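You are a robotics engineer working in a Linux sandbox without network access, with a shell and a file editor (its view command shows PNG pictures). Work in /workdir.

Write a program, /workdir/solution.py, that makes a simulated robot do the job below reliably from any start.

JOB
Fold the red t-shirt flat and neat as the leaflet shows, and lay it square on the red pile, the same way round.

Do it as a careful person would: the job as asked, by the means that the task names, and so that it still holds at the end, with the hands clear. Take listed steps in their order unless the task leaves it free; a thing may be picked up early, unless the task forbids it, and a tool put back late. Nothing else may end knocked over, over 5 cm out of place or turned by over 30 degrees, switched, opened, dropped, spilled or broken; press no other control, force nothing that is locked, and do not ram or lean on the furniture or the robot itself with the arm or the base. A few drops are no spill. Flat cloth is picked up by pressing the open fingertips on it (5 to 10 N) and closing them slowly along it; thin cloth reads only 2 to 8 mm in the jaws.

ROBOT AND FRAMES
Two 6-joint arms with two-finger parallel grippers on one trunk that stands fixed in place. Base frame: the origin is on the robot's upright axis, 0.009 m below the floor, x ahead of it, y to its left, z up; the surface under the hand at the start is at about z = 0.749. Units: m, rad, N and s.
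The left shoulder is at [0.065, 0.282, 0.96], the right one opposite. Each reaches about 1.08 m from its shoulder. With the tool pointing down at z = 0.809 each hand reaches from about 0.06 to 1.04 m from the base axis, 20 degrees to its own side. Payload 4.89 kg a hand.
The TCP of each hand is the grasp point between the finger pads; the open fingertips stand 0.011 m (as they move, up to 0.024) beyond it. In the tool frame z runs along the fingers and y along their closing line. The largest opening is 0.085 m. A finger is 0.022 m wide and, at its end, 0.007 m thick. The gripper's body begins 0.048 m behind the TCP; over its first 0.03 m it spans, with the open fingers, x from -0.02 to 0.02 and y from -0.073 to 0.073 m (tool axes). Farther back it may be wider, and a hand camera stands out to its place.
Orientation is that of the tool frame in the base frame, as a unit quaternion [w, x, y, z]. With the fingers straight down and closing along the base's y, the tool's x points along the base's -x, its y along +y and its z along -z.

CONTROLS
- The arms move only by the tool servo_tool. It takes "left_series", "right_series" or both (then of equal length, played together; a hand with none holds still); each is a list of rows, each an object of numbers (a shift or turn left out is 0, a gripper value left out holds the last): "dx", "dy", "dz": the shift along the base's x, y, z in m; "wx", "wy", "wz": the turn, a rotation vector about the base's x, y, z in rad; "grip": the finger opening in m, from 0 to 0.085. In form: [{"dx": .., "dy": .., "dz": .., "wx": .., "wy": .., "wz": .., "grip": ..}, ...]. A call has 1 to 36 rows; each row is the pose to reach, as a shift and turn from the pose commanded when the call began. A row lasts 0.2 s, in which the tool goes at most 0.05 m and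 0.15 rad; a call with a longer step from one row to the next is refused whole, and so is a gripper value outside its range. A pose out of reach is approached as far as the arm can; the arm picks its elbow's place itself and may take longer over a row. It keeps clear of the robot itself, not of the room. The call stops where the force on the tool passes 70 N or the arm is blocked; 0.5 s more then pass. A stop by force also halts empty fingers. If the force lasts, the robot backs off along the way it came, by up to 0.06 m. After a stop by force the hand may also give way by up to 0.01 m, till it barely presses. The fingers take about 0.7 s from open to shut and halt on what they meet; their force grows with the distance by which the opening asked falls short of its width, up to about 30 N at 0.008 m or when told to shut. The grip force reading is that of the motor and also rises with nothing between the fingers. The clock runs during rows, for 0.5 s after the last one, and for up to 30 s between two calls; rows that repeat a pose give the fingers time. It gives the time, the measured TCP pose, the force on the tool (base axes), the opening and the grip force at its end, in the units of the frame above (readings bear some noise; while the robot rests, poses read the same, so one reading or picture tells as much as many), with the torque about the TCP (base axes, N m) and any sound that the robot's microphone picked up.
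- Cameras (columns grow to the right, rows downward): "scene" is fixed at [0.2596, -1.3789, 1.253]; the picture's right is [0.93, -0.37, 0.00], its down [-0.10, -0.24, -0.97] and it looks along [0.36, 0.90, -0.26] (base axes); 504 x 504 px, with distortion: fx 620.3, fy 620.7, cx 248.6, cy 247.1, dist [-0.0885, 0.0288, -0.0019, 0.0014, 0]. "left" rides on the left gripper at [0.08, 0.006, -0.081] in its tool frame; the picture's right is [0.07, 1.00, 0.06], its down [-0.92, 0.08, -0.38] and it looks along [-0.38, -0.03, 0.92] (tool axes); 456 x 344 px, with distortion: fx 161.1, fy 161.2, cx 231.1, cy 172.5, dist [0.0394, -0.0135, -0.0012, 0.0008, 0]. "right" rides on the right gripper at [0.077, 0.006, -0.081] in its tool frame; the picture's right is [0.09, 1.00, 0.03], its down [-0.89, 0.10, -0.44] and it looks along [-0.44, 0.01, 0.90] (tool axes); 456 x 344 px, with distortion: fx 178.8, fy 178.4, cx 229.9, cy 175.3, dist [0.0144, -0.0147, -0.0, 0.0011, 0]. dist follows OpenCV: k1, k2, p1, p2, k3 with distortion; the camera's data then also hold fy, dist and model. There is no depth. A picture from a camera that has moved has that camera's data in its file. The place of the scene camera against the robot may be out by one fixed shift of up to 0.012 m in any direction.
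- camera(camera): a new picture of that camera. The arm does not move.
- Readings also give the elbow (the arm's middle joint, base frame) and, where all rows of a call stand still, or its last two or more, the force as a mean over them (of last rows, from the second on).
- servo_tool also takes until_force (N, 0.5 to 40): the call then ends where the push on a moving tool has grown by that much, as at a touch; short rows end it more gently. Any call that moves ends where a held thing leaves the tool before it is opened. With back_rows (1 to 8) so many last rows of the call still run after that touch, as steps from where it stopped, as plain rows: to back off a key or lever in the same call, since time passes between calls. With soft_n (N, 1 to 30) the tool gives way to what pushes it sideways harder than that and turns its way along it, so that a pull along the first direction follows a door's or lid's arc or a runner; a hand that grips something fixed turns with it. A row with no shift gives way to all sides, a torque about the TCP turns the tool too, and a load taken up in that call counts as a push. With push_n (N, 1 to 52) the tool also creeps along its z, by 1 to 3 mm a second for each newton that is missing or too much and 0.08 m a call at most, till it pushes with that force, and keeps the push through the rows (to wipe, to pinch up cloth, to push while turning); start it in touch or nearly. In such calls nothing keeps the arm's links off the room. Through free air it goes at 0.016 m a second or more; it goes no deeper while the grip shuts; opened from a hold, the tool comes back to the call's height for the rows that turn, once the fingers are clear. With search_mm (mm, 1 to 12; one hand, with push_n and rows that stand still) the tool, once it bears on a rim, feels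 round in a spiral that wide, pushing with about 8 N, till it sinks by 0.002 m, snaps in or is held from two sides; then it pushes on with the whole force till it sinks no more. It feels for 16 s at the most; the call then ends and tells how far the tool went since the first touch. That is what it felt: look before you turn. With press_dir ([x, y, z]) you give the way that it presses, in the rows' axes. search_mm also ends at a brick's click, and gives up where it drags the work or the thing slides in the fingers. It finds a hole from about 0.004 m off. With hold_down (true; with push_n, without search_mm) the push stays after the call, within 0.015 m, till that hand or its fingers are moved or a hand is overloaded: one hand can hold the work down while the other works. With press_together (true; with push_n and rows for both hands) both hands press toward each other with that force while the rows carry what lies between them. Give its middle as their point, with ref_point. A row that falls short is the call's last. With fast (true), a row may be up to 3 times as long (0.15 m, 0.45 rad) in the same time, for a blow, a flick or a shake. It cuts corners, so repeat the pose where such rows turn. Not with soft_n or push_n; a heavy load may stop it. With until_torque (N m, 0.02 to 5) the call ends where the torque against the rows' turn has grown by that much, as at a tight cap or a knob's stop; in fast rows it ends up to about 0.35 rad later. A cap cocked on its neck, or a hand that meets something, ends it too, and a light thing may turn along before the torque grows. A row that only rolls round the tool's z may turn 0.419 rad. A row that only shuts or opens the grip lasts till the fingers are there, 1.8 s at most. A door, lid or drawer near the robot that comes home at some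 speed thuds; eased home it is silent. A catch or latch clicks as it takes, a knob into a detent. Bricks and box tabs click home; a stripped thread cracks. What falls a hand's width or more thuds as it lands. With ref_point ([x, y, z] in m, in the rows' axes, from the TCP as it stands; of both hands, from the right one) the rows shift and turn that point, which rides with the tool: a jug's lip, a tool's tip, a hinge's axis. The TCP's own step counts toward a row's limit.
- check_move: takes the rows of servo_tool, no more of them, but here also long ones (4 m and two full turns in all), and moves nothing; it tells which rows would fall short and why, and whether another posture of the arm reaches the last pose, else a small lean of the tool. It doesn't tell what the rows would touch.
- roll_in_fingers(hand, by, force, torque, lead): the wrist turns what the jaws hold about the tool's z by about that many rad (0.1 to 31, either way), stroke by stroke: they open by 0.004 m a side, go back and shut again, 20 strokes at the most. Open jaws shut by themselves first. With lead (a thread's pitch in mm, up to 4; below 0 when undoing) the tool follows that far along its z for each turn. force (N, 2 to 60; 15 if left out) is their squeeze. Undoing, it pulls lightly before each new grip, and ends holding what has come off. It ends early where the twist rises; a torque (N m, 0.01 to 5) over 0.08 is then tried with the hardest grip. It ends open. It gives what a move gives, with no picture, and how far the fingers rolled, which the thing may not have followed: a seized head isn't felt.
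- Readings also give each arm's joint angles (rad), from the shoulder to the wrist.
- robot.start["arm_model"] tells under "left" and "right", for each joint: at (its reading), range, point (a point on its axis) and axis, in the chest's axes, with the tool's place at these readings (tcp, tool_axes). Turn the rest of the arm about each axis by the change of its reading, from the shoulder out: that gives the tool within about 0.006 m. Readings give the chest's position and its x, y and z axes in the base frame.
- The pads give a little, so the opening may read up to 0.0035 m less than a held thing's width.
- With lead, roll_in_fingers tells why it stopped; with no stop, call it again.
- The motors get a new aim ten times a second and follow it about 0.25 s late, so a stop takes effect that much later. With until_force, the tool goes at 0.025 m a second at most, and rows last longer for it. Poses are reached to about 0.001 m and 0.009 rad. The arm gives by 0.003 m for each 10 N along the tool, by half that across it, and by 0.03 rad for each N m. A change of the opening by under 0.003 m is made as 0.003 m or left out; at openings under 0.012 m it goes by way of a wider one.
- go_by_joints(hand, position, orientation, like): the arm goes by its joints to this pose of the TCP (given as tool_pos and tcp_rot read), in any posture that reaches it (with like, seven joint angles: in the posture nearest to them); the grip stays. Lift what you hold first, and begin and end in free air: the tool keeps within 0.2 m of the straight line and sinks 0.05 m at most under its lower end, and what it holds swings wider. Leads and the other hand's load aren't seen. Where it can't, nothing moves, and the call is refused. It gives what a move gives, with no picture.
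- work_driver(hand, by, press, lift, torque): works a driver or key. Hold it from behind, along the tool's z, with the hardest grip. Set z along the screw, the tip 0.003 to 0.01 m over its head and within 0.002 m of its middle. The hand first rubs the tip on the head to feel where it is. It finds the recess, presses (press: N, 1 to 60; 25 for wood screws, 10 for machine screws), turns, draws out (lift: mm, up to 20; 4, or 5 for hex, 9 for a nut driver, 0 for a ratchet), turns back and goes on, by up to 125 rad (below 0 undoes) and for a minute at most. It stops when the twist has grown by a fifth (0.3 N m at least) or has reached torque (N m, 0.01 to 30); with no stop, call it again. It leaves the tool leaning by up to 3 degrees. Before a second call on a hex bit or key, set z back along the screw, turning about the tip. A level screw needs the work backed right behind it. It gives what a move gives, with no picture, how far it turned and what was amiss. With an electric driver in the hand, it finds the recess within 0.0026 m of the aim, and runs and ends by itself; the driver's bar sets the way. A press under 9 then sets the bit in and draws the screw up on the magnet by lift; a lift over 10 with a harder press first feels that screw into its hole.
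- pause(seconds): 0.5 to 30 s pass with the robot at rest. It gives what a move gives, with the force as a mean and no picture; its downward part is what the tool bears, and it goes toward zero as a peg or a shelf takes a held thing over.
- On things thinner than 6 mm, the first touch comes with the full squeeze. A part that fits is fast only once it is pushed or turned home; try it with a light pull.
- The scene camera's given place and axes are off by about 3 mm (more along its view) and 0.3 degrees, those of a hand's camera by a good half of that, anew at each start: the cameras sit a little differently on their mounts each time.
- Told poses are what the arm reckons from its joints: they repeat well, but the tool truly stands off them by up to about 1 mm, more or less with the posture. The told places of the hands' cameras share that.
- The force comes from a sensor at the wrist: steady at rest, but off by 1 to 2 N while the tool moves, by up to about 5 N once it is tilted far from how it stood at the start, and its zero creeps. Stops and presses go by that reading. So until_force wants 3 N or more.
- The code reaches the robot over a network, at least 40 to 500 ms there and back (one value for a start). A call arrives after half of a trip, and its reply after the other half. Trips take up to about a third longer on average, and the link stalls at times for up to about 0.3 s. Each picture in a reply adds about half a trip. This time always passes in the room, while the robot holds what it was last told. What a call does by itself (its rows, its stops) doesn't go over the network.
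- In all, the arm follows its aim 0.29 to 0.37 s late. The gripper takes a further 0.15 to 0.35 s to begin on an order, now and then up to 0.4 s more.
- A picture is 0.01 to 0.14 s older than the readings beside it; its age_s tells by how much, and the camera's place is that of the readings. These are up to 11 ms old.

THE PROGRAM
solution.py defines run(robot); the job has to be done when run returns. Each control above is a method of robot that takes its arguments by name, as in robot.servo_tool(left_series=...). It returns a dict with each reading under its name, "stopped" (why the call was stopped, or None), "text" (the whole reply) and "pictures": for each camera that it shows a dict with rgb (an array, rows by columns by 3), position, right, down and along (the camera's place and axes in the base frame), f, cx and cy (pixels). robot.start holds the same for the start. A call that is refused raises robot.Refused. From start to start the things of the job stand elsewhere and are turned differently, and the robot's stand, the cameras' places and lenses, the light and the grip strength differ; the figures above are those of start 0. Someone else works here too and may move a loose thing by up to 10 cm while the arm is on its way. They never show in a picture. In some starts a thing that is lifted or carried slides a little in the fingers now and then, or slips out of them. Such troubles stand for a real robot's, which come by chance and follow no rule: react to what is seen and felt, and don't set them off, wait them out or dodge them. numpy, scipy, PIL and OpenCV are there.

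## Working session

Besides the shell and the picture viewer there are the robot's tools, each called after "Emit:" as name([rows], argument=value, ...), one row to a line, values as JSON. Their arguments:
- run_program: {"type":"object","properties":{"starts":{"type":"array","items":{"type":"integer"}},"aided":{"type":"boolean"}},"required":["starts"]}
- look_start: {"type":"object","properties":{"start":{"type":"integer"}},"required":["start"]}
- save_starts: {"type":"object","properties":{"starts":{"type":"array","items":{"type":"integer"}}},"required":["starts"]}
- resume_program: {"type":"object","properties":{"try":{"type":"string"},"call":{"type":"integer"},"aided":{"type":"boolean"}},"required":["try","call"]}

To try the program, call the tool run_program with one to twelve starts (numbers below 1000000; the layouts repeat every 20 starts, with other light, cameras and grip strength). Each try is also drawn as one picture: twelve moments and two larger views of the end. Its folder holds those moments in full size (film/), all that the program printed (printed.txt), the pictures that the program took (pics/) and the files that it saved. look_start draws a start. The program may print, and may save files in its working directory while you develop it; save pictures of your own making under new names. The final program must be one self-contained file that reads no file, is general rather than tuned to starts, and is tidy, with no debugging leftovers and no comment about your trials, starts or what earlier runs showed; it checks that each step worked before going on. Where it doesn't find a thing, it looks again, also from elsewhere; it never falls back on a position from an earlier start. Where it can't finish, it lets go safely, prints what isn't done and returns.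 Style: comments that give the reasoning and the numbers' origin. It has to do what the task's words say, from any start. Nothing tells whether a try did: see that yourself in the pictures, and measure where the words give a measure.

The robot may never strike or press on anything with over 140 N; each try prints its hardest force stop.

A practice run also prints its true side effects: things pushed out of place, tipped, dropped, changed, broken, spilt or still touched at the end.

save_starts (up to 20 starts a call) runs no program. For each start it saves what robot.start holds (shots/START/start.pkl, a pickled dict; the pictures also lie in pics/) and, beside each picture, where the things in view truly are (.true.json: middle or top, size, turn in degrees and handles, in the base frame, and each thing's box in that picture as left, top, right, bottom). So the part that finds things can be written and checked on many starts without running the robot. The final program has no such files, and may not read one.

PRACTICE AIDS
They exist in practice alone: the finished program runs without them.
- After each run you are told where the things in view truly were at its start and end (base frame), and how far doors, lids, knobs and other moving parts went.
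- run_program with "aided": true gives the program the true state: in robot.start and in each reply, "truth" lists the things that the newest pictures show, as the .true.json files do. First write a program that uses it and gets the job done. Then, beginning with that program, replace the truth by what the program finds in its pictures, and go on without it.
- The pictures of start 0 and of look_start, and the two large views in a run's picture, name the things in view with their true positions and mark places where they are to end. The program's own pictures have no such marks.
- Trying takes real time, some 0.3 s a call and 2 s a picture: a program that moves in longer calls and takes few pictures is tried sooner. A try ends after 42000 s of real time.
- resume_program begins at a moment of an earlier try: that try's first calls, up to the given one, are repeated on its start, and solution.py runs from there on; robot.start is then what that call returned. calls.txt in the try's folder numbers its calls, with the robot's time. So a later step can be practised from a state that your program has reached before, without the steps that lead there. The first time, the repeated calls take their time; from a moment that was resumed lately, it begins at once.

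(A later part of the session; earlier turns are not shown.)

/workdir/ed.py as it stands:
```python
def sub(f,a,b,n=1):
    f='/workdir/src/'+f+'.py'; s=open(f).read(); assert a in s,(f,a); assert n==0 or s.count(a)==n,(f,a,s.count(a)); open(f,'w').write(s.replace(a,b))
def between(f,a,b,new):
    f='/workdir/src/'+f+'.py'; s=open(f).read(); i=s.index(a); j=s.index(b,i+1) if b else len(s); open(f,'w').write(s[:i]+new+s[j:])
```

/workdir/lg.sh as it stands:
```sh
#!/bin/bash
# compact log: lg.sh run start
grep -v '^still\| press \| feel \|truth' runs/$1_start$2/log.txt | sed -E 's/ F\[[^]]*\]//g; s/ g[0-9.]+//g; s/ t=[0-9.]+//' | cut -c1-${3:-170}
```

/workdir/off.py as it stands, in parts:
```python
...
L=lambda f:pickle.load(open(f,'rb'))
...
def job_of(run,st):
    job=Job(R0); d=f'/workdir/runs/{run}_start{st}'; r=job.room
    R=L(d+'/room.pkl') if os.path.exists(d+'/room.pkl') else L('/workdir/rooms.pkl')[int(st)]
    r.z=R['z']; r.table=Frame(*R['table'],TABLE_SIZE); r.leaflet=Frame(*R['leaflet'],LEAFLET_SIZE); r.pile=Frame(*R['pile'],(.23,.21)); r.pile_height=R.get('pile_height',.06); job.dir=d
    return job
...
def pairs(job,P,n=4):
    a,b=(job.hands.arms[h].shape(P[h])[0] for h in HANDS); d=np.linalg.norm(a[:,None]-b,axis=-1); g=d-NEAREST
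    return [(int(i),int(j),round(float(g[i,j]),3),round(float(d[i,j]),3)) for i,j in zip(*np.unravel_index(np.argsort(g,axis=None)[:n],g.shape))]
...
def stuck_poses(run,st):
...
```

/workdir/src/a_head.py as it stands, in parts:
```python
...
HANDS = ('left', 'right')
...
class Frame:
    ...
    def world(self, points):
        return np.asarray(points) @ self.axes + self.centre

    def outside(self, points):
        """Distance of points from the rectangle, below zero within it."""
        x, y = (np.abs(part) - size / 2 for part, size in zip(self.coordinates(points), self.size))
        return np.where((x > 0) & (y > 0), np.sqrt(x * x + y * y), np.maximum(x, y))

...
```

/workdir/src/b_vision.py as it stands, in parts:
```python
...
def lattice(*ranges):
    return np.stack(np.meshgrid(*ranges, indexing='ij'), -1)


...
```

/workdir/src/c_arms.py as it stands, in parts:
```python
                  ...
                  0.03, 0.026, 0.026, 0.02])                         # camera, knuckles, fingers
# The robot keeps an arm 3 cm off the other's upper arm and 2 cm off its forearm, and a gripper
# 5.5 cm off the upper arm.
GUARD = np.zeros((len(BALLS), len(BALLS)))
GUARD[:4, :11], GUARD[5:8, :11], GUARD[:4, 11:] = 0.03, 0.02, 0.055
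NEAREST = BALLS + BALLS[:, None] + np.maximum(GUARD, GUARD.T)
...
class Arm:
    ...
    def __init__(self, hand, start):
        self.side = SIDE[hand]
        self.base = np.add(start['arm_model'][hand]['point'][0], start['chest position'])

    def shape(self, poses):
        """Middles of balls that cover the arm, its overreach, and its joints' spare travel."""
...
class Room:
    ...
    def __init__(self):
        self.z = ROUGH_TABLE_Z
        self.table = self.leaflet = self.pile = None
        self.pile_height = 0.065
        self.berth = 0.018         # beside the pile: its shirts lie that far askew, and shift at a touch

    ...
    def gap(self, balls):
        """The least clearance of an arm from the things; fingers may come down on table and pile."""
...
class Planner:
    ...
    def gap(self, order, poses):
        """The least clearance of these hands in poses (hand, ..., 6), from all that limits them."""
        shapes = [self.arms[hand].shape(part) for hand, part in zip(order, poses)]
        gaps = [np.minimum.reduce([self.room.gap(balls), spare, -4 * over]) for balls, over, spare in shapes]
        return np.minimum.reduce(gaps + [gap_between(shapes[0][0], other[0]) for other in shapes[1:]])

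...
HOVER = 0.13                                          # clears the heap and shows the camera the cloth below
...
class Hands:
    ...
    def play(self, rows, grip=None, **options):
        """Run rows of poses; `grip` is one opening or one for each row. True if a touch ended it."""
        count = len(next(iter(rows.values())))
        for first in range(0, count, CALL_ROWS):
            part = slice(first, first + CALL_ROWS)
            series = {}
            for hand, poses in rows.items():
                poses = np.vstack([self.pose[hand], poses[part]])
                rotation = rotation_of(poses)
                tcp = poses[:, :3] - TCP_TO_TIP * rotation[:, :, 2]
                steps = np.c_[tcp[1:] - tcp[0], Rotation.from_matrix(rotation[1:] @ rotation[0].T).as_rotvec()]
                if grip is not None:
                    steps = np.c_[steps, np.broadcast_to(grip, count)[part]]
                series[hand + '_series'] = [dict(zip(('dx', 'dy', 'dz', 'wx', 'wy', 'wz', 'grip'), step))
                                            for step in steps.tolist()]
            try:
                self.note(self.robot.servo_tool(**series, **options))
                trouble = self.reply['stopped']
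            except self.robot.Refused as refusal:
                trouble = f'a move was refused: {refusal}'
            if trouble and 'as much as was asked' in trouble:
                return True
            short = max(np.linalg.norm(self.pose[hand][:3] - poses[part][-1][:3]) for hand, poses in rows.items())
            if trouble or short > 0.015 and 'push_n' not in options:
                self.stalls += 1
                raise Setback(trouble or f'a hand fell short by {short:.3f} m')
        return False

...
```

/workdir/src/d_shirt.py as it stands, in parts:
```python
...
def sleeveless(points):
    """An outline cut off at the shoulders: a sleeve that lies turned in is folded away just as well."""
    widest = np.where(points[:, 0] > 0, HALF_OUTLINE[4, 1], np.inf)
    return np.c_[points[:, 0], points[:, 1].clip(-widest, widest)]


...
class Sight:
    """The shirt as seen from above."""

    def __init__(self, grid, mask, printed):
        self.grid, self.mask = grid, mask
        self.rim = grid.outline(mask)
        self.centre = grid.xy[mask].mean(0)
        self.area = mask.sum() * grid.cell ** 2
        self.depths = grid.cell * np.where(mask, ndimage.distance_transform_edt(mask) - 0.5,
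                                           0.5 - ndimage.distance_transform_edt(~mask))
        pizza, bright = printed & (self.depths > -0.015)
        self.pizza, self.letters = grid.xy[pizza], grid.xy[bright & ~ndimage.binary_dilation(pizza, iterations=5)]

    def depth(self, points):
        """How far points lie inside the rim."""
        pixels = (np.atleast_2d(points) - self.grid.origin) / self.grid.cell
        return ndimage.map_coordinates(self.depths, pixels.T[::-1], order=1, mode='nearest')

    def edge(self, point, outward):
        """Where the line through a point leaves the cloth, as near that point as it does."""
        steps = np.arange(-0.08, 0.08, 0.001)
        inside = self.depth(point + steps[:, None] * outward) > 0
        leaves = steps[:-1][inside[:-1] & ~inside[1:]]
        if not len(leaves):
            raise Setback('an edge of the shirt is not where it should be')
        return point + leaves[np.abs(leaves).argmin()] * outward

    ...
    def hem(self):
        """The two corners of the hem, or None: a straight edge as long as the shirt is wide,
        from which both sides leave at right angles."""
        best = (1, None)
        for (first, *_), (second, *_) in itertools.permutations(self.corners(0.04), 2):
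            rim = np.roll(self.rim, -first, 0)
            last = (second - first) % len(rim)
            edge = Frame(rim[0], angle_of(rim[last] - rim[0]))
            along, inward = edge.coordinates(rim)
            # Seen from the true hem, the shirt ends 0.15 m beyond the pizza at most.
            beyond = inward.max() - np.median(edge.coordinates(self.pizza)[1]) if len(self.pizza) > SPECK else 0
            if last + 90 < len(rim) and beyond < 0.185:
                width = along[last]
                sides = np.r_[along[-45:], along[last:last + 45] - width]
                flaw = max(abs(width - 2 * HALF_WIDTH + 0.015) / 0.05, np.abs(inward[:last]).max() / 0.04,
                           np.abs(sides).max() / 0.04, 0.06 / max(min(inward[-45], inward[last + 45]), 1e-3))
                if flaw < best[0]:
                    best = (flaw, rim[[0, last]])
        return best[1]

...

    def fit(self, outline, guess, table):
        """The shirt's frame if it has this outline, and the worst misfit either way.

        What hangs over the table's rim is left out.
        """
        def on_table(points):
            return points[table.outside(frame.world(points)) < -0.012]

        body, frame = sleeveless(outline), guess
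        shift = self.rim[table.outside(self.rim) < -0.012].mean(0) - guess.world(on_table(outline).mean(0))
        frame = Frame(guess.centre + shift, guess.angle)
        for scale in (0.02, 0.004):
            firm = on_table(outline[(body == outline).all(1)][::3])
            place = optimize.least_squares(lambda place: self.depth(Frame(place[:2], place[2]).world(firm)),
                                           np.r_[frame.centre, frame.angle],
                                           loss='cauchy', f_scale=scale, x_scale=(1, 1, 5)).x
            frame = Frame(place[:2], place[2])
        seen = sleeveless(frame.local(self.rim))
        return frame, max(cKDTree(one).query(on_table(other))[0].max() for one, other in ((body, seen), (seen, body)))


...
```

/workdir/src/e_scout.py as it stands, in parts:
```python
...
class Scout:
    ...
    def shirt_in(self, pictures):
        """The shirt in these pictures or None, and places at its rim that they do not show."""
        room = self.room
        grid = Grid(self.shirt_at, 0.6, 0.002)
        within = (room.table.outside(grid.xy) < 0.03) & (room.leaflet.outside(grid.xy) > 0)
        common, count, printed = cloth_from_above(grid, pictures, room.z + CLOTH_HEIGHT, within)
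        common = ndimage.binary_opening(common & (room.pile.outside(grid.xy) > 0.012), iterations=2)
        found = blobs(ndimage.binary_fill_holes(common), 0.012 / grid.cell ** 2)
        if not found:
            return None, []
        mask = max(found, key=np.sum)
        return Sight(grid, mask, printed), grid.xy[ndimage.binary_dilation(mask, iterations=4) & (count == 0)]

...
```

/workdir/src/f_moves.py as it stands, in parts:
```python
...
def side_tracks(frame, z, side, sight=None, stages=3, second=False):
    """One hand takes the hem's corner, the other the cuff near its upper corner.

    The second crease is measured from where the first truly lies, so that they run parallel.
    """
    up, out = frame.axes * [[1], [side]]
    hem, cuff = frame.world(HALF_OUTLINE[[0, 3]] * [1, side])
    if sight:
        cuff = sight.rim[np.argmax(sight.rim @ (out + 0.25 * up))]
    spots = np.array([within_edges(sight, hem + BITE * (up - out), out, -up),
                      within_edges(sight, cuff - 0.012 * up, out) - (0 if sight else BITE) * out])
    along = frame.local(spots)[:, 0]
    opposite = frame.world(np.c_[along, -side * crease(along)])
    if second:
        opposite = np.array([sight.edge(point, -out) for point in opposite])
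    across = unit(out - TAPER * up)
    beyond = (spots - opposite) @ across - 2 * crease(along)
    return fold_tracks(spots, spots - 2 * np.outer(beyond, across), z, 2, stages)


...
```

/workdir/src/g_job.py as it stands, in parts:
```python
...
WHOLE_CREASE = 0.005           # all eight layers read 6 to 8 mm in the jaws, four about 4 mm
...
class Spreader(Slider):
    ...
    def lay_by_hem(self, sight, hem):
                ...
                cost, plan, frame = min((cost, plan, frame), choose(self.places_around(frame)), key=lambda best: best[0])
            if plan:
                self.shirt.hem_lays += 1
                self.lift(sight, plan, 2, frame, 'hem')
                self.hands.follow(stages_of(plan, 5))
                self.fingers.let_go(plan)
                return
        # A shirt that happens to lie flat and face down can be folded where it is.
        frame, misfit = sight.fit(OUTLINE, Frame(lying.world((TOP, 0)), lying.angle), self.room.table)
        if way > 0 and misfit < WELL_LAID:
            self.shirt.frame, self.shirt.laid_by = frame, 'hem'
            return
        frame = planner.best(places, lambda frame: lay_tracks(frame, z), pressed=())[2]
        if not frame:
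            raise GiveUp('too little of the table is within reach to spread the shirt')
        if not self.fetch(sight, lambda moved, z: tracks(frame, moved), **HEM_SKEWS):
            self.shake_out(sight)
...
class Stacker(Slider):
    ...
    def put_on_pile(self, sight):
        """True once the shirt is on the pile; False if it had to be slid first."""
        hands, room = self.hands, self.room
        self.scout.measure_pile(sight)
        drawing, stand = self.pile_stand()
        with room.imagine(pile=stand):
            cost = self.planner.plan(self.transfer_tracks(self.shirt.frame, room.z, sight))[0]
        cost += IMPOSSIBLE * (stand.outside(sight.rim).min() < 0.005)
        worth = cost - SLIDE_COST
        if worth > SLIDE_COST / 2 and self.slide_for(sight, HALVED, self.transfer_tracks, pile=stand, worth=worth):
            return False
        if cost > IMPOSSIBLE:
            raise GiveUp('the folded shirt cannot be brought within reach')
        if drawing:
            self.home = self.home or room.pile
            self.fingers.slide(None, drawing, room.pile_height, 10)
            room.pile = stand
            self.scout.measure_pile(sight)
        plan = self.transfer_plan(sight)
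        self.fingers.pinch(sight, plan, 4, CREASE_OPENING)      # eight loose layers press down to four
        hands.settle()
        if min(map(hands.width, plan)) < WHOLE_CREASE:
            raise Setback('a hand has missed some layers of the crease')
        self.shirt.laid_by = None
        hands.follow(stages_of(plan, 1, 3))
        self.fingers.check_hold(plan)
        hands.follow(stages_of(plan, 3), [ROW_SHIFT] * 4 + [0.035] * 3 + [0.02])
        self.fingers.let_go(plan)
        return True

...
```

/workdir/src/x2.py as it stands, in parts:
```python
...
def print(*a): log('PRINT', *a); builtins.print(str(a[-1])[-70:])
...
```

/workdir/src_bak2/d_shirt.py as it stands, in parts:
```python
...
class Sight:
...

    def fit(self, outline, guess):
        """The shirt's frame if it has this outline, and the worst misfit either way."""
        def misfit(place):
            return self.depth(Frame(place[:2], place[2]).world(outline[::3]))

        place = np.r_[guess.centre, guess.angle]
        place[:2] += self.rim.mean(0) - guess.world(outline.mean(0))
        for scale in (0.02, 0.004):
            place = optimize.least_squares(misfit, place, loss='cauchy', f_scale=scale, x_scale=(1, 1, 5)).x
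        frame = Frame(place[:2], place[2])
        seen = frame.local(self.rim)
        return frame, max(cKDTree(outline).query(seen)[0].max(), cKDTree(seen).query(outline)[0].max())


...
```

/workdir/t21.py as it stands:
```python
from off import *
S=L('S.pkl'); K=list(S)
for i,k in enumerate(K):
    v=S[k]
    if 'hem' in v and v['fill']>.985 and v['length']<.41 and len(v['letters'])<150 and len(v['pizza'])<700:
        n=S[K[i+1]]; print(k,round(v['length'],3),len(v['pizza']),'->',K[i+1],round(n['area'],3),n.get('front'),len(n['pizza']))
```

```bash
cd /workdir && cat src/b_vision.py; cat mock.py | head -120
```

```text
# ---------------------------------------------------------------- pictures

def project(picture, points):
    """Pixel column and row of base-frame points, and whether the picture holds them."""
    axes = np.array([picture['right'], picture['down'], picture['along']], float)
    seen = (points - np.asarray(picture['position'])) @ axes.T
    depth = np.maximum(seen[..., 2], 1e-3)
    x, y = seen[..., 0] / depth, seen[..., 1] / depth
    k1, k2, p1, p2, k3 = picture.get('dist', (0,) * 5)
    r2 = x * x + y * y
    gain = 1 + r2 * (k1 + r2 * (k2 + r2 * k3))
    col = picture['cx'] + picture['f'] * (x * gain + 2 * p1 * x * y + p2 * (r2 + 2 * x * x))
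    row = picture['cy'] + picture.get('fy', picture['f']) * (
        y * gain + p1 * (r2 + 2 * y * y) + 2 * p2 * x * y)
    rows, cols = picture['rgb'].shape[:2]
    # Far off the axis the lens polynomial turns back into the picture.
    steady = 1 + r2 * (3 * k1 + 5 * k2 * r2) > 0.3
    return col, row, steady & (r2 < 5) & (col > 1) & (col < cols - 2) & (row > 1) & (row < rows - 2)


def greyed(picture, rim, z):
    """The picture with a flat thing of this rim painted out."""
    rgb = picture['rgb'].copy()
    pixels = np.transpose(project(picture, np.c_[rim, np.full(len(rim), z)]))
    if pixels[:, 2].any():
        cv2.fillPoly(rgb, [pixels[pixels[:, 2] > 0, :2].round().astype(np.int32)], np.median(rgb, (0, 1)))
    return dict(picture, rgb=rgb)


class Grid:
    """A square of cells on the table, on which pictures are redrawn as seen from above."""

    def __init__(self, centre, half, cell):
        self.origin = np.asarray(centre, float) - half
        self.cell = cell
        steps = np.arange(int(2 * half / cell))
        self.xy = self.place(np.stack(np.meshgrid(steps, steps), -1))

    def place(self, pixels):
        return self.origin + np.asarray(pixels) * self.cell

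    def read(self, image, points):
        pixels = np.rint((points - self.origin) / self.cell).astype(int).clip(0, len(image) - 1)
        return image[pixels[..., 1], pixels[..., 0]]

    def draw(self, picture, z):
        """The picture's colours on the plane at height z, and which cells it truly shows."""
        points = np.dstack([self.xy, np.full(self.xy.shape[:2], z)])
        col, row, shown = project(picture, points)
        col, row = (np.where(shown, m, 0).astype(np.float32) for m in (col, row))
        if 'hidden' in picture:
            shown &= cv2.remap(picture['hidden'], col, row, cv2.INTER_NEAREST) == 0
        return cv2.remap(picture['rgb'].astype(np.float32), col, row, cv2.INTER_LINEAR), shown

    def outline(self, mask):
        """The rim of a blob, anticlockwise, in steps of 2 mm."""
        rims, _ = cv2.findContours(mask.astype(np.uint8), cv2.RETR_EXTERNAL, cv2.CHAIN_APPROX_NONE)
        rim = max(rims, key=cv2.contourArea)
        if cv2.contourArea(rim, oriented=True) < 0:
            rim = rim[::-1]
        return resample(ndimage.gaussian_filter1d(self.place(rim[:, 0]), 1.2, axis=0, mode='wrap'))


RIM_STEP = 0.002


def resample(polygon):
    closed = np.vstack([polygon, polygon[:1]])
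    run = np.r_[0, np.cumsum(np.linalg.norm(np.diff(closed, axis=0), axis=1))]
    at = np.arange(0, run[-1] - RIM_STEP / 2, RIM_STEP)
    return np.stack([np.interp(at, run, closed[:, k]) for k in (0, 1)], 1)


def balanced(colours, where):
    """Colours divided by the table's own grey, which takes out each camera's cast."""
    sample = colours[where] + 1
    ratio = sample[:, 0] / sample[:, 1]
    return (colours + 1) / np.median(sample[ratio <= 1.15 * np.percentile(ratio, 15)], axis=0)


def cloth(colours):
    """Where a shirt is. Its excess of red is 0.35 to 0.6 and that of grey things about 0, in
    light or shade; a pixel that is half shirt and half table has 0.2."""
    red, weakest = colours[..., 0], colours[..., 1:].min(-1)
    return (red - weakest) / (red + weakest) > 0.21


def yellow(colours, on_cloth):
    """Where the pizza print is: its hue lies 15 to 35 degrees from the cloth's toward yellow."""
    red, green, blue = np.moveaxis(colours, -1, 0)
    hue = np.degrees(np.arctan2(np.sqrt(3) * (green - blue), 2 * red - green - blue))
    return ndimage.binary_opening(on_cloth & (hue > np.median(hue[on_cloth]) + 11))


def pale(colours, on_cloth):
    """Where lettering and cheese are: nearly as bright as the table, and far brighter than the cloth."""
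    green = colours[..., 1]
    inside = ndimage.binary_erosion(ndimage.binary_fill_holes(on_cloth), iterations=3)
    return ndimage.binary_opening(inside & (green > max(0.8, 1.7 * np.median(green[on_cloth]))))


def cloth_from_above(grid, pictures, z, within):
    """Cells that are cloth in every picture that shows them, how many do, and where any shows print.

    What stands above the plane is drawn in a different place by each picture, so the
    common part is the footprint.
    """
    common = within.copy()
    count = np.zeros(within.shape, int)
    printed = np.zeros((2, *within.shape), bool)
    for picture in pictures:
        colours, shown = grid.draw(picture, z)
        if (shown & within).sum() > 500:
            colours = balanced(colours, shown & within)
            on_cloth = cloth(colours) & shown & within
            common &= ndimage.binary_fill_holes(on_cloth) | ~shown
            count += shown
            if on_cloth.any():
                printed |= [yellow(colours, on_cloth), pale(colours, on_cloth)]
    return common & (count > 0), count, printed


def blobs(mask, least):
    labels, n = ndimage.label(mask)
    sizes = np.bincount(labels.ravel())
    return [labels == k for k in range(1, n + 1) if sizes[k] >= least]


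def edge_tensor(grid, pictures, z):
    """Strength and direction of edges on the plane z, as a mean over the pictures.

    Edges that truly lie at this height coincide and add up. Each counts as 1 at most, so
    that a faint rim weighs as much as black print.
    """
    total, count = 0, 0
    for picture in pictures:
        colours, shown = grid.draw(picture, z)
        shown = ndimage.binary_erosion(shown, iterations=4)
        level = cv2.GaussianBlur(np.log(colours + 10), (0, 0), 1.0)
        gy, gx = np.gradient(level, axis=(0, 1))
        tensor = np.stack([(gx * gx).sum(-1), (gx * gy).sum(-1), (gy * gy).sum(-1)], -1)
        tensor /= (tensor[..., 0] + tensor[..., 2] + 0.03 ** 2)[..., None]
        total = total + tensor * shown[..., None]
        count = count + shown
    return (total / np.maximum(count, 2)[..., None]).astype(np.float32)


def edges_across(tensor, angle):
    """How much more the edges run across this heading than along it."""
    return (tensor[..., 0] - tensor[..., 2]) * np.cos(2 * angle) + 2 * tensor[..., 1] * np.sin(2 * angle)


def lattice(*ranges):
    return np.stack(np.meshgrid(*ranges, indexing='ij'), -1)


def find_table(pictures, z, on_table):
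    """The table's rectangle: of those around a point on it, the one with most edge under its rim.

    Its first axis is the short one and points away from the robot.
    """
    grid = Grid(on_table, 1.1, 0.005)
    tensor = edge_tensor(grid, pictures, z)
    steps = np.arange(-220, 221) * grid.cell
    deep, wide = np.rint(np.array(TABLE_SIZE) / 2 / grid.cell).astype(int)
    cells = lattice(steps, steps)
    around_point = (np.abs(cells) < np.array(TABLE_SIZE) / 2 - 0.05).all(-1)

    def best_at(angle):
        frame = Frame(on_table, angle)
        across = edges_across(grid.read(tensor, frame.world(cells)), angle)
        long_rim = ndimage.uniform_filter1d(across, 2 * wide, axis=1) * wide
        short_rim = -ndimage.uniform_filter1d(across, 2 * deep, axis=0) * deep
        score = (np.roll(long_rim, deep, 0) + np.roll(long_rim, -deep, 0)
                 + np.roll(short_rim, wide, 1) + np.roll(short_rim, -wide, 1)) * around_point
        k = np.unravel_index(score.argmax(), score.shape)
        return score[k], angle, frame.world(cells[k])

    rough = max(best_at(a)[:2] for a in np.radians(np.arange(-90, 90, 1.5)))[1]
    _, angle, centre = max((best_at(rough + a) for a in np.radians(np.arange(-1, 1.1, 0.25))),
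                           key=lambda found: found[0])
    return Frame(centre, angle if heading(angle) @ centre > 0 else wrap(angle + np.pi), TABLE_SIZE)


def bare_table(grid, pictures, z, table):
    """Cells that most pictures show as smooth and of the table's grey."""
    within = table.outside(grid.xy) < -0.01
    votes = np.zeros(within.shape)
    for picture in pictures:
        colours, shown = grid.draw(picture, z)
        if (shown & within).mean() > 0.3 * within.mean():
            level = np.log(cv2.GaussianBlur(balanced(colours, shown & within), (0, 0), 0.8))
            spread = cv2.morphologyEx(level, cv2.MORPH_GRADIENT, np.ones((7, 7))).max(-1)
            plain = shown & (spread < 0.16) & (np.abs(level).max(-1) < 0.3)
            plain = ndimage.binary_dilation(ndimage.binary_opening(plain, iterations=4), np.ones((7, 7)))
            votes += shown * (plain - 0.45)
    return votes >= 0


def find_leaflet(pictures, z, table):
    """The leaflet's footprint, its first axis pointing from its face to its back, or None.

    It stands where neither bare table nor cloth is seen; the four edges of its leaning face
    then fix it.
    """
    grid = Grid(table.centre, 0.75, 0.005)
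    within = table.outside(grid.xy) < 0
    shirts = ndimage.binary_opening(cloth_from_above(grid, pictures, z, within)[0], iterations=8)
    covered = within & ~bare_table(grid, pictures, z, table) & ~ndimage.binary_dilation(shirts, iterations=5)
    levels = np.linspace(0, 1, 7)
    tensors = [edge_tensor(grid, pictures, z + f * LEAFLET_HEIGHT) for f in levels]
    depth, width = LEAFLET_SIZE
    along = np.linspace(-0.48, 0.48, 15) * width
    area = lattice(np.linspace(-0.45, 0.3, 5) * depth, along[::2]).reshape(-1, 2)
    centres = grid.xy[ndimage.uniform_filter(covered.astype(float), 25) > 0.7]
    best = (0, None)
    for angle in np.radians(np.arange(0, 360, 2.5)):
        turn = Frame((0, 0), angle)
        cover = grid.read(covered, centres[:, None] + turn.world(area)).mean(1)
        likely, score = centres[cover > 0.75], 30 * cover[cover > 0.75]
        if not len(likely):
            continue
        for f, tensor in zip(levels, tensors):
            back = f * LEAFLET_LEAN - depth / 2
            if f in (0, 1):
                offsets, strength = [(back, a) for a in along], edges_across(tensor, angle)
            else:
                offsets, strength = [(back, -width / 2), (back, width / 2)], tensor[..., 0] + tensor[..., 2]
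            score += grid.read(strength, likely[:, None] + turn.world(offsets)).sum(1)
        if score.max() > best[0]:
            best = (score.max(), Frame(likely[score.argmax()], angle, LEAFLET_SIZE))
    return best[1]


def find_shirts(pictures, z, table=None):
    """Rough middles of the two largest masses of cloth, the pile last: it shows the whole print.

    Until the table is known, two pictures must agree, which rules out red things in the room.
    """
    grid = Grid((0.75, 0), 0.9, 0.004)
    if table:
        within, agreeing = table.outside(grid.xy) < 0.02, 1
    else:
        within, agreeing = (grid.xy[..., 0] > 0.2) & (np.linalg.norm(grid.xy, axis=-1) < 1.35), 2
    common, count, printed = cloth_from_above(grid, pictures, z + 0.02, within)
    found = blobs(ndimage.binary_opening(common & (count >= agreeing), iterations=4), 0.014 / grid.cell ** 2)
    found = sorted(sorted(found, key=np.sum)[-2:], key=lambda blob: printed[:, blob].mean())
    return [grid.xy[blob].mean(0) for blob in found]

"""kinematic stand-in for the robot: python3 mock.py ROOM [START]"""
import sys,os,pickle,time
i=int(sys.argv[1]); st=sys.argv[2] if len(sys.argv)>2 else str(i)
R=pickle.load(open('/workdir/rooms.pkl','rb'))[i]; S0=pickle.load(open('/workdir/shots/2/start.pkl','rb'))
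d=f'/workdir/mk/m_start{st}'; os.system(f'rm -rf {d}'); os.makedirs(d); os.chdir(d)
exec(compile(open('/workdir/solution.py').read(),'/workdir/solution.py','exec'))
SEEN=set()
def pf(p,R,y):
    q=pose_from(p,R); q[3]=y+wrap(q[3]-y); return q
def warn(*a):
    f=sys._getframe(2); n=[]
    while f: n.append(f.f_code.co_name); f=f.f_back
    k=(a[0],*[x for x in n if x not in('servo_tool','play','follow','g')][:3])
    if k not in SEEN: SEEN.add(k); builtins.print(*a,*k[1:])
class Mock:
    class Refused(Exception): pass
    def __init__(s):
        s.start=S0; s.p={h:np.array(S0[h+'_tool_pos']) for h in HANDS}; s.R={h:Rotation.from_quat(np.roll(S0[h+'_tcp_rot'],-1)).as_matrix() for h in HANDS}
        s.w={h:.085 for h in HANDS}; s.f={h:0 for h in HANDS}; s.t=0; s.awake=0; s.hold={}; s.arms={h:Arm(h,S0) for h in HANDS}; s.yaw={h:0 for h in HANDS}
        g=lattice(np.arange(-.3,.3,.003),np.arange(-.3,.3,.003)).reshape(-1,2); poly=OUTLINE[::4].astype('f4')
        s.M=g[[cv2.pointPolygonTest(poly,tuple(q),False)>0 for q in g]]
        v=TOP-s.M[:,0]; s.pr=(v>.103)&(np.abs(s.M[:,1])<(0.2-v)*.44)|(np.abs(v-.235)<.014)&(np.abs(s.M[:,1])<.063); s.up=np.ones(len(s.M),bool); s.lay=np.zeros(len(s.M))
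        s.X=Frame(R['heap'][0],R['heap'][1]-np.pi/2).world(s.M*[.3,.42]); s.heap=True; s.up[:]=False
        s.table=Frame(*R['table'],TABLE_SIZE); s.pile=Frame(*R['pile'],(.228,.205)); s.z=R['z']
    def tip(s,h): return s.p[h]+.024*s.R[h][:,2]
    def floor(s,h):
        t=s.tip(h); Rm=np.abs(s.R[h][2]); b=s.z+.06*(s.pile.outside(t)<-.02); on=np.linalg.norm(s.X-t[:2],axis=1).min()<.02
        return b+max(.006*on-Rm[1]*s.w[h]/2,Rm[1]*(s.w[h]/2+.007))+.011*Rm[0]-tip_rise(s.w[h])
    def reply(s,stopped=None):
        r={'time':round(s.t,1),'stopped':stopped,'text':''}
        for h in HANDS: r.update({h+'_tool_pos':s.p[h].round(4).tolist(),h+'_tcp_rot':np.roll(Rotation.from_matrix(s.R[h]).as_quat(),1).tolist(),h+'_ft_force':[0,0,s.f[h]],h+'_torque':[0,0,0],h+'_width':.0065 if h in s.hold else round(s.w[h],4),h+'_finger_force':20})
        return r
    def pause(s,seconds): return s.reply()
    def servo_tool(s,left_series=None,right_series=None,fast=False,until_force=None,push_n=None,**k):
        ser={h:x for h,x in (('left',left_series),('right',right_series)) if x}; p0=dict(s.p); R0=dict(s.R); n=len(next(iter(ser.values()))); assert n<=36
        t0={h:s.tip(h) for h in ser}; stop=None; T=s.t
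        for j in range(n):
            s.t+=.2
            for h,rows in ser.items():
                r=rows[j]; p=p0[h]+[r.get(c,0) for c in('dx','dy','dz')]; Rm=Rotation.from_rotvec([r.get(c,0) for c in('wx','wy','wz')]).as_matrix()@R0[h]
                m=3 if fast else 1
                if np.linalg.norm(p-s.p[h])>.05*m+.01*bool(push_n) or Rotation.from_matrix(Rm@s.R[h].T).magnitude()>.15*m: raise s.Refused(f'row {j} too long {np.linalg.norm(p-s.p[h])} {Rotation.from_matrix(Rm@s.R[h].T).magnitude()}')
                s.p[h],s.R[h]=p,Rm; s.w[h]=r.get('grip',s.w[h]); assert 0<=s.w[h]<=.085
                if s.tip(h)[2]<s.z+.02 and -.02<s.pile.outside(s.tip(h))<.015:
                    l=s.pile.local(s.tip(h)); ax=np.abs(l).argmax(); mv=-np.sign(l[ax])*s.pile.axes[ax]*(.015-s.pile.outside(s.tip(h))); s.pile.centre+=mv; s.X+=mv
                pen=s.floor(h)-s.tip(h)[2]; s.f[h]=0
                if push_n and s.w[h]>.06 and np.linalg.norm((s.tip(h)-t0[h])[:2])>.005: pen=0
                if push_n or pen>0:
                    s.f[h]=7; s.p[h]=p+[0,0,pen]
                    if until_force: stop='as much as was asked'
                    elif pen>.004 and not push_n: warn('  !! pressed',h,round(pen,3))
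            P={h:pf(s.p[h],s.R[h],s.yaw[h]) for h in HANDS}; s.yaw={h:P[h][3] for h in HANDS}; sh={h:s.arms[h].shape(P[h]) for h in HANDS}
            for h in ser:
                if sh[h][1]>.008 or sh[h][2]<-.04: warn('  !! reach',h,j,P[h].round(2),sh[h][1].round(3),sh[h][2].round(3))
            if gap_between(sh['left'][0],sh['right'][0])<-.01: warn('  !! arms',j,gap_between(sh['left'][0],sh['right'][0]).round(3))
            for h in ser:
                dist=np.linalg.norm(s.X-s.tip(h)[:2],axis=1)
                if s.w[h]<.002 and h not in s.hold and s.f[h] and dist.min()<.01: s.hold[h]=None; s.top=0; s.trail=[]
                if h in s.hold and push_n: s.hold[h]=(s.tip(h)[:2],P[h][3])
            if s.hold:
                mid=np.mean([s.tip(h) for h in s.hold],0); s.top=max(s.top,mid[2]-s.z); s.trail.append(mid)
                if until_force and len(s.hold)==2 and np.linalg.norm(s.tip('left')-s.tip('right'))>.46: stop='as much as was asked'
                if all(s.w[h]>.01 for h in s.hold): s.release()
            if stop: break
        s.t+=.7
        if push_n and all(s.w[h]>.06 for h in ser):
            a=np.mean([t0[h] for h in ser],0)[:2]; b=np.mean([s.tip(h) for h in ser],0)[:2]; h=list(ser)[0]
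            if s.pile.outside(a)<0: s.pile.centre+=b-a
            else: s.X=Frame(b,wrap(s.yaw[h]-pf(p0[h],R0[h],0)[3])).world(s.X-a)
        if s.hold or push_n or (not until_force and min(min(s.tip(h)[2],t0[h][2]) for h in ser)<s.z+.04): s.awake+=s.t-T
        return s.reply(stop)
    def release(s):
        A=np.array([v[0] for v in s.hold.values()]); B=np.array([s.tip(h)[:2] for h in s.hold]); tr=np.array(s.trail); a,b=A.mean(0),B.mean(0)
        if s.top>.3:
            back=unit(tr[np.flatnonzero(tr[:,2]>s.z+.2)[-1],:2]-b)
            if s.pile.outside(b)<0:
                u=unit(s.X.mean(0)-a); s.X=Frame(b,angle_of(back)).world(Frame(a,angle_of(u)).local(s.X)*[1,-1]); s.up=~s.up; s.lay=-s.lay
            elif s.heap:
                l=unit(s.tip('left')[:2]-s.tip('right')[:2]); v=TOP-.16-s.M[:,0]; s.X=b+np.abs(v)[:,None]*back+s.M[:,1:]*l*.95
                s.up=(v<0)^(left_of(back)@l<0); s.lay=s.up*1.; s.heap=False
            else:
                l0=unit(A[0]-A[1]); u=left_of(l0); u*=np.sign((s.X.mean(0)-a)@u); l1=unit(B[0]-B[1]); k=np.linalg.norm(s.X-A[0],axis=1).argmin()
                s.up[:]=s.up[k]^((left_of(u)@l0)*(left_of(back)@l1)<0); s.lay[:]=0
                s.X=b+(s.M[:,:1]+TOP-.025)*back+s.M[:,1:]*np.sign(s.M[k,1])*l1
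        elif s.top<.035: s.X=s.X+b-a
        else:
            u=unit(b-a); e=(s.X-(a+b)/2)@u; m=e<0; s.X[m]-=2*e[m,None]*u; s.up[m]=~s.up[m]; s.lay[m]=2*s.lay.max()+1-s.lay[m]
        s.hold={}
    def camera(s,camera):
        s.t+=.3
        h=camera if camera in HANDS else 'left'; p=dict(S0['pictures'][h]); R0=Rotation.from_quat(np.roll(S0[h+'_tcp_rot'],-1)).as_matrix(); D=s.R[h]@R0.T
        p['position']=s.p[h]+D@(np.array(p['position'])-S0[h+'_tool_pos']); p['dist']=[0]*5; p['fy']=p['f']
        for k in('right','down','along'): p[k]=D@p[k]
        u,v=np.meshgrid(np.arange(456),np.arange(344)); ray=((u-p['cx'])/p['f'])[...,None]*p['right']+((v-p['cy'])/p['f'])[...,None]*p['down']+p['along']
        hit=lambda z:(p['position']+ray*((z-p['position'][2])/np.minimum(ray[...,2:],-1e-3)))[...,:2]
        im=np.full((344,456,3),130,'u1'); q=hit(s.z+.055); im[s.pile.outside(q)<0]=(170,50,50); l=s.pile.local(q); vv=.114-l[...,0]; im[(vv>.103)&(np.abs(l[...,1])<(.2-vv)*.44)]=(230,200,80)
        tex=np.zeros((600,600),'u1'); o=np.argsort(s.lay,kind='stable'); c=np.rint((s.X[o]+[0,1.2])/.004).astype(int); tex[c[:,1],c[:,0]]=1+((s.pr&s.up)*(1+(TOP-s.M[:,0]>.21)))[o]
        q=((hit(s.z+(.07 if s.pile.outside(s.X.mean(0))<0 else .004))+[0,1.2])/.004).astype('f4'); t=cv2.remap(cv2.medianBlur(tex,3),q,None,cv2.INTER_NEAREST); im[t==1]=(170,50,50); im[t==2]=(230,200,80); im[t==3]=(230,225,225)
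        p['rgb']=im; return dict(s.reply(),pictures={camera:p})
def survey(self):
    r=self.room; r.z=R['z']; r.table=Frame(*R['table'],TABLE_SIZE); r.leaflet=Frame(*R['leaflet'],LEAFLET_SIZE); r.pile=Frame(*R['pile'],(.23,.21)); r.pile_height=.06; self.shirt_at=np.array(R['heap'][0]); self.measure_pile()
Scout.survey=survey
REC=[]
_play=Hands.play
def play(self,rows,grip=None,**o):
    r=_play(self,rows,grip,**o); REC.append((sys._getframe(1).f_code.co_name+'/'+sys._getframe(2).f_code.co_name,{h:(np.array([self.pose[h]]) if 'until_force' in o else v) for h,v in rows.items()},self.width('right'))); return r
Hands.play=play
m=Mock(); t0=time.time(); print=log
run(m); builtins.print('room',i,'sim',round(m.t),'awake',round(m.awake),'cpu',round(time.time()-t0),'on pile',m.pile.local(m.X).min(0).round(3),m.pile.local(m.X).max(0).round(3))
pickle.dump(REC,open('rec.pkl','wb'))
```

```bash
cd /workdir && ./lg.sh 049 227 200 | sed -n '74,94p;106,121p'; grep -n '' runs/049_start227/calls.txt | sed -n '1,3p' | cut -c1-300
```

```text
>> put_on_pile cpu=104
pile 190 [ 0.585 -0.432] -24.4 [0.223 0.208] 0.0618 []
>> bring_within_reach cpu=105
#198 [4859 +1.6] slide l:[0.836 0.051 0.764] w0.0856 
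slide [ 0.784 -0.016] 398.0 [ 0.777 -0.059] 422.0
sight 204 [0.836 0.047] 0.0444
fit [0.236 0.207] 0.022 [ 0.777 -0.058] 420.6
>> put_on_pile cpu=181
pile 210 [ 0.584 -0.432] -24.0 [0.225 0.208] 0.0618 []
>> bring_within_reach cpu=182
toe 9.5 [[33, 45, 62, 52, 40, 40, 40, 40, 40, 48, 58], [-9, -17, -35, -16, -5, 18, 28, 30, 26, 23, 23]]
#215 [5237 +2.8] pinch l:[0.854 -0.061 0.777] w0.0076 r:[0.711 0.011 0.775] w0.0067 
#217 [5628 +8.2] put_on_pile l:[0.929 0.094 1.057] w0.0067 r:[0.783 0.149 1.041] w0.0065 
PRINT Trying again: a hand fell short by 0.015 m
>> put_down cpu=198
#221 [5729 +2.2] let_go r:[0.745 0.161 1.063] w0.0305 
>> trail cpu=198
#223 [6152 +4.4] trail l:[0.936 0.18 0.784] w0.0065 
#224 [6229 +2.7] let_go l:[0.931 0.194 0.904] w0.0305 
pile 234 [ 0.585 -0.432] -24.6 [0.224 0.209] 0.0618 []
sight 234 [0.813 0.086] 0.0461
>> shake_out cpu=211
#268 [7325 +2.7] pinch l:[0.789 -0.054 0.769] w0.0032 r:[1.057 -0.222 0.772] w0.0035 
#269 [7493 +4.5] lift l:[0.52 0.062 1.284] w0.0032 r:[0.549 -0.267 1.285] w0.0035 
#270 [7563 +2.3] shake_out l:[0.517 0.089 1.285] w0.0032 r:[0.551 -0.295 1.286] w0.0032 row 8 (right hand): the force on the tool changed by as much as 
#271 [7723 +4.9] shake_out l:[1.026 0.128 0.779] w0.0032 r:[1.057 -0.241 0.78] w0.0032 
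#272 [7787 +2.1] let_go l:[1.002 0.137 0.897] w0.0305 r:[1.034 -0.246 0.898] w0.03 
sight 278 [ 0.879 -0.069] 0.1645
>> lay_by_hem cpu=217
PRINT Trying again: a hand fell short by 0.065 m
>> put_down cpu=235
sight 291 [ 0.879 -0.069] 0.1644
>> lay_by_hem cpu=235
PRINT Trying again: a hand fell short by 0.055 m
>> put_down cpu=253
sight 304 [ 0.879 -0.069] 0.1644
>> shake_out cpu=254
1:1 3.0 s servo_tool
2:2 3.1 s camera
3:3 3.2 s camera
```

```bash
cd /workdir && cat > t24.py <<'E'
from off import *
job=job_of('049','227')
for P in stuck_poses('049','227'):
    print({h:P[h] for h in P}); print(pairs(job,P))
    for h in HANDS:
        b,over,spare=job.hands.arms[h].shape(P[h]); print(h,over,spare,job.room.gap(b))
E
python3 t24.py; ls runs/049_start227/; grep -n '^2[78][0-9] \|^29[0-9] ' runs/049_start227/calls.txt | tr '\n' ';' | cut -c1-900
```

```text
{'left': array([ 0.762,  0.223,  1.333, -0.285,  0.437, -0.073]), 'right': array([ 0.761, -0.348,  1.325,  0.119,  0.371, -0.077])}
[(3, 3, 0.402, 0.572), (3, 2, 0.421, 0.581), (2, 2, 0.422, 0.572), (1, 1, 0.423, 0.573)]
left -0.04325627407558119 0.1316115005210338 0.1916636864316114
right -0.04452135430547122 0.13710293284737143 0.19178354414152804
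{'left': array([ 0.939,  0.084,  1.037, -0.515,  0.455, -0.42 ]), 'right': array([ 0.803,  0.143,  1.03 , -0.512,  1.032, -0.303])}
[(13, 16, 0.009, 0.059), (9, 11, 0.018, 0.128), (9, 12, 0.02, 0.125), (13, 14, 0.028, 0.084)]
left -0.0662233794727578 0.13112772193145836 0.18640837088148204
right -0.06474493599757292 0.06637260134901353 0.18358604134679585
{'left': array([ 0.871,  0.191,  0.878, -1.257, -0.061, -0.019]), 'right': array([ 0.671, -0.029,  0.878, -0.963,  0.057,  0.038])}
[(9, 10, 0.159, 0.279), (9, 11, 0.176, 0.286), (15, 14, 0.182, 0.234), (9, 13, 0.2, 0.29)]
left -0.038937012673490035 0.13185371006594002 0.1835493559423847
right -0.18826530319344015 0.1186101079557432 0.18943731735131591
{'left': array([ 1.063,  0.125,  0.817, -0.202,  0.645, -0.29 ]), 'right': array([0.771, 0.177, 0.808, 0.503, 0.401, 0.136])}
[(9, 12, 0.014, 0.119), (9, 11, 0.034, 0.144), (9, 15, 0.039, 0.125), (9, 14, 0.047, 0.133)]
left -0.02232173246787328 0.13224901600954317 0.0885745479732213
right -0.08251783914864042 0.09303398187644987 0.11622847949901684
{'left': array([ 1.063,  0.125,  0.807, -0.2  ,  0.648, -0.266]), 'right': array([0.772, 0.176, 0.775, 0.503, 0.405, 0.138])}
[(9, 12, 0.022, 0.127), (9, 11, 0.029, 0.139), (9, 15, 0.053, 0.139), (3, 9, 0.061, 0.221)]
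left -0.022049264624880105 0.13201588982900805 0.07891483538842249
right -0.08488689622561729 0.09264675916805135 0.08170967855514523
calls.txt
film
film.png
log.txt
pics
pk
printed.txt
room.pkl
solution.py
270:270 717.5 s servo_tool;271:271 722.4 s servo_tool;272:272 724.5 s servo_tool;273:273 729.3 s servo_tool;274:274 729.4 s camera;275:275 733.3 s servo_tool;276:276 733.4 s camera;277:277 737.1 s servo_tool;278:278 737.2 s camera;279:279 760.5 s servo_tool;280:280 760.5 s camera;281:281 760.7 s camera;282:282 761.9 s servo_tool;283:283 762.0 s camera;284:284 762.1 s camera;285:285 762.3 s camera;286:286 768.0 s servo_tool;287:287 768.1 s camera;288:288 772.4 s servo_tool;289:289 772.5 s camera;290:290 776.3 s servo_tool;291:291 776.4 s camera;292:292 799.4 s servo_tool;293:293 799.5 s camera;294:294 799.7 s camera;295:295 801.1 s servo_tool;296:296 801.2 s camera;297:297 801.3 s camera;298:298 801.5 s camera;299:299 807.9 s servo_tool;
```

```bash
cd /workdir && cp -r src src_bak10 && cat > e1.py <<'E'
from ed import *
sub('c_arms','''# The robot keeps an arm 3 cm off the other's upper arm and 2 cm off its forearm, and a gripper
# 5.5 cm off the upper arm.''','''# The robot keeps an arm 3 cm off the other's upper arm and 2 cm off its forearm, and a gripper
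# 5.5 cm off the upper arm and 2 cm off the wrist.''')
sub('c_arms','GUARD[:4, :11], GUARD[5:8, :11], GUARD[:4, 11:] = 0.03, 0.02, 0.055','GUARD[:4, :11], GUARD[5:8, :11], GUARD[:4, 11:], GUARD[9, 11:] = 0.03, 0.02, 0.055, 0.02')
sub('c_arms','''            short = max(np.linalg.norm(self.pose[hand][:3] - poses[part][-1][:3]) for hand, poses in rows.items())
            if trouble or short > 0.015 and 'push_n' not in options:''','''            short = max(np.linalg.norm(self.pose[hand][:3] - poses[part][-1][:3]) for hand, poses in rows.items())
            aloft = all(poses[part][-1][2] > self.room.z + 1.5 * HOVER for poses in rows.values())
            if trouble or short > (0.03 if aloft else 0.015) and 'push_n' not in options:''')
sub('d_shirt','''    def __init__(self, grid, mask, printed):
        self.grid, self.mask = grid, mask
''','''    def __init__(self, grid, mask, printed, table):
        self.grid, self.mask, self.table = grid, mask, table
''')
sub('d_shirt','''    def edge(self, point, outward):''','''    def on_table(self, points):
        """Where the rim can be trusted: what hangs over the table's edge does not show from above."""
        return self.table.outside(points) < -0.012

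    def edge(self, point, outward):''')
sub('d_shirt','''    def fit(self, outline, guess, table):
        """The shirt's frame if it has this outline, and the worst misfit either way.

        What hangs over the table's rim is left out.
        """
        def on_table(points):
            return points[table.outside(frame.world(points)) < -0.012]

        body, frame = sleeveless(outline), guess
        shift = self.rim[table.outside(self.rim) < -0.012].mean(0)''','''    def fit(self, outline, guess):
        """The shirt's frame if it has this outline, and the worst misfit either way."""
        def on_table(points):
            return points[self.on_table(frame.world(points))]

        body, frame = sleeveless(outline), guess
        shift = self.rim[self.on_table(self.rim)].mean(0)''')
sub('e_scout','Sight(grid, mask, printed)','Sight(grid, mask, printed, room.table)')
sub('g_job','lying.angle), self.room.table)','lying.angle))')
sub('f_moves','''        opposite = np.array([sight.edge(point, -out) for point in opposite])''','''        opposite = np.array([sight.edge(point, -out) if sight.on_table(point) else point for point in opposite])''')
sub('d_shirt','''        from which both sides leave at right angles."""
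        best = (1, None)
''','''        from which both sides leave at right angles, with cloth all the way between them."""
        best = (1, None)
        body = lattice(np.linspace(-0.13, 0.13, 27), np.linspace(0.03, 0.14, 12)).reshape(-1, 2)
''')
sub('d_shirt','''                if flaw < best[0]:''','''                if flaw < best[0] and (self.depth(edge.world(body + (width / 2, 0))) > 0).mean() > 0.985:''')
sub('g_job','''        if min(map(hands.width, plan)) < WHOLE_CREASE:''','''        # A crease that reads thin time after time is thin; the check on the pile then has the last word.
        if min(map(hands.width, plan)) < WHOLE_CREASE and self.shirt.setbacks < 2:''')
E
python3 e1.py; cat > t25.py <<'E'
from off import *
S=L('S.pkl')
for k,v in S.items():
    if 'hem' in v and v['fill']>.985 and v['length']<.42: print(k,round(v['length'],3),'pizza',len(v['pizza']),'letters',len(v['letters']),v['front'])
E
python3 t25.py | head -70; python3 t21.py
```

```text
041/39:40 0.307 pizza 184 letters 1146 True
041/419:40 0.316 pizza 389 letters 1135 True
041/419:55 0.399 pizza 18 letters 0 False
041/600:40 0.303 pizza 151 letters 1150 True
041/601:40 0.283 pizza 1480 letters 0 False
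041/602:40 0.291 pizza 103 letters 1053 True
041/603:40 0.31 pizza 170 letters 1065 True
041/604:41 0.312 pizza 178 letters 1077 True
041/605:40 0.302 pizza 123 letters 1134 True
041/606:40 0.298 pizza 105 letters 968 True
041/607:40 0.313 pizza 269 letters 1017 True
041/607:55 0.39 pizza 0 letters 0 False
041/607:83 0.195 pizza 0 letters 0 False
041/608:41 0.284 pizza 1410 letters 0 False
041/609:40 0.299 pizza 152 letters 1045 True
042/207:73 0.416 pizza 906 letters 913 True
042/207:238 0.344 pizza 91 letters 0 False
042/415:113 0.34 pizza 646 letters 0 False
042/610:40 0.283 pizza 1385 letters 0 False
042/611:40 0.287 pizza 128 letters 1210 True
042/612:40 0.297 pizza 123 letters 1088 True
042/613:40 0.286 pizza 1364 letters 0 False
042/614:40 0.313 pizza 1203 letters 0 False
042/615:40 0.302 pizza 219 letters 1218 True
042/615:56 0.406 pizza 0 letters 0 False
042/615:71 0.407 pizza 0 letters 0 False
042/615:146 0.411 pizza 5 letters 0 False
042/616:40 0.317 pizza 235 letters 1201 True
042/617:45 0.301 pizza 171 letters 1034 True
042/618:40 0.301 pizza 147 letters 1060 True
042/619:40 0.303 pizza 164 letters 1112 True
048/620:40 0.297 pizza 147 letters 977 True
048/622:40 0.302 pizza 149 letters 1026 True
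048/623:40 0.299 pizza 132 letters 1075 True
048/624:40 0.295 pizza 79 letters 1033 True
048/625:41 0.301 pizza 136 letters 1058 True
048/626:40 0.298 pizza 129 letters 1054 True
048/627:84 0.413 pizza 18 letters 0 False
048/627:116 0.325 pizza 0 letters 0 False
048/627:188 0.286 pizza 0 letters 0 False
048/628:40 0.295 pizza 102 letters 1062 True
048/629:40 0.286 pizza 1347 letters 0 False
048/632:56 0.309 pizza 102 letters 1193 True
048/638:109 0.376 pizza 14 letters 0 False
048/638:124 0.373 pizza 8 letters 0 False
048/638:169 0.338 pizza 21 letters 0 False
048/638:182 0.336 pizza 0 letters 0 False
048/638:237 0.367 pizza 1097 letters 871 True
049/207:121 0.352 pizza 0 letters 0 False
049/219:40 0.318 pizza 301 letters 1083 True
049/219:55 0.4 pizza 70 letters 0 False
049/219:70 0.405 pizza 75 letters 0 False
049/219:227 0.384 pizza 23 letters 0 False
049/219:242 0.401 pizza 14 letters 0 False
049/219:256 0.416 pizza 71 letters 0 False
049/227:350 0.333 pizza 120 letters 0 False
049/307:40 0.308 pizza 169 letters 1051 True
049/307:283 0.342 pizza 0 letters 0 False
049/307:298 0.42 pizza 1254 letters 939 True
049/415:56 0.364 pizza 0 letters 0 False
049/415:132 0.354 pizza 487 letters 0 False
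049/415:295 0.343 pizza 0 letters 0 False
049/507:56 0.375 pizza 0 letters 0 False
049/507:68 0.341 pizza 0 letters 0 False
049/615:76 0.293 pizza 1265 letters 0 False
049/627:40 0.316 pizza 145 letters 1058 True
049/627:132 0.398 pizza 57 letters 0 False
049/627:148 0.406 pizza 43 letters 0 False
049/627:161 0.397 pizza 0 letters 0 False
049/627:207 0.344 pizza 0 letters 0 False
041/419:55 0.399 18 -> 041/419:69 0.111 False 5
041/607:55 0.39 0 -> 041/607:69 0.104 False 0
041/607:83 0.195 0 -> 041/607:96 0.09 None 0
042/207:238 0.344 91 -> 042/415:24 0.029 None 194
042/415:113 0.34 646 -> 042/415:129 0.142 None 0
042/615:56 0.406 0 -> 042/615:71 0.143 False 0
042/615:71 0.407 0 -> 042/615:85 0.114 False 0
048/627:116 0.325 0 -> 048/627:132 0.149 True 1469
048/627:188 0.286 0 -> 048/627:206 0.143 True 1427
048/638:109 0.376 14 -> 048/638:124 0.12 False 8
048/638:124 0.373 8 -> 048/638:140 0.095 None 13
048/638:169 0.338 21 -> 048/638:182 0.107 False 0
048/638:182 0.336 0 -> 048/638:199 0.149 True 1337
049/207:121 0.352 0 -> 049/207:137 0.155 True 1320
049/219:55 0.4 70 -> 049/219:70 0.138 False 75
049/219:70 0.405 75 -> 049/219:85 0.104 False 43
049/219:227 0.384 23 -> 049/219:242 0.137 False 14
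049/219:242 0.401 14 -> 049/219:256 0.112 False 71
049/227:350 0.333 120 -> 049/307:24 0.03 None 282
049/307:283 0.342 0 -> 049/307:298 0.155 True 1254
049/415:56 0.364 0 -> 049/415:71 0.139 None 0
049/415:132 0.354 487 -> 049/415:148 0.161 False 0
049/415:295 0.343 0 -> 049/507:24 0.029 None 307
049/507:56 0.375 0 -> 049/507:68 0.119 False 0
049/507:68 0.341 0 -> 049/507:83 0.165 False 0
049/627:132 0.398 57 -> 049/627:148 0.122 False 43
049/627:148 0.406 43 -> 049/627:161 0.123 False 0
049/627:161 0.397 0 -> 049/627:177 0.107 None 0
049/627:207 0.344 0 -> 049/627:228 0.05 None 0
```

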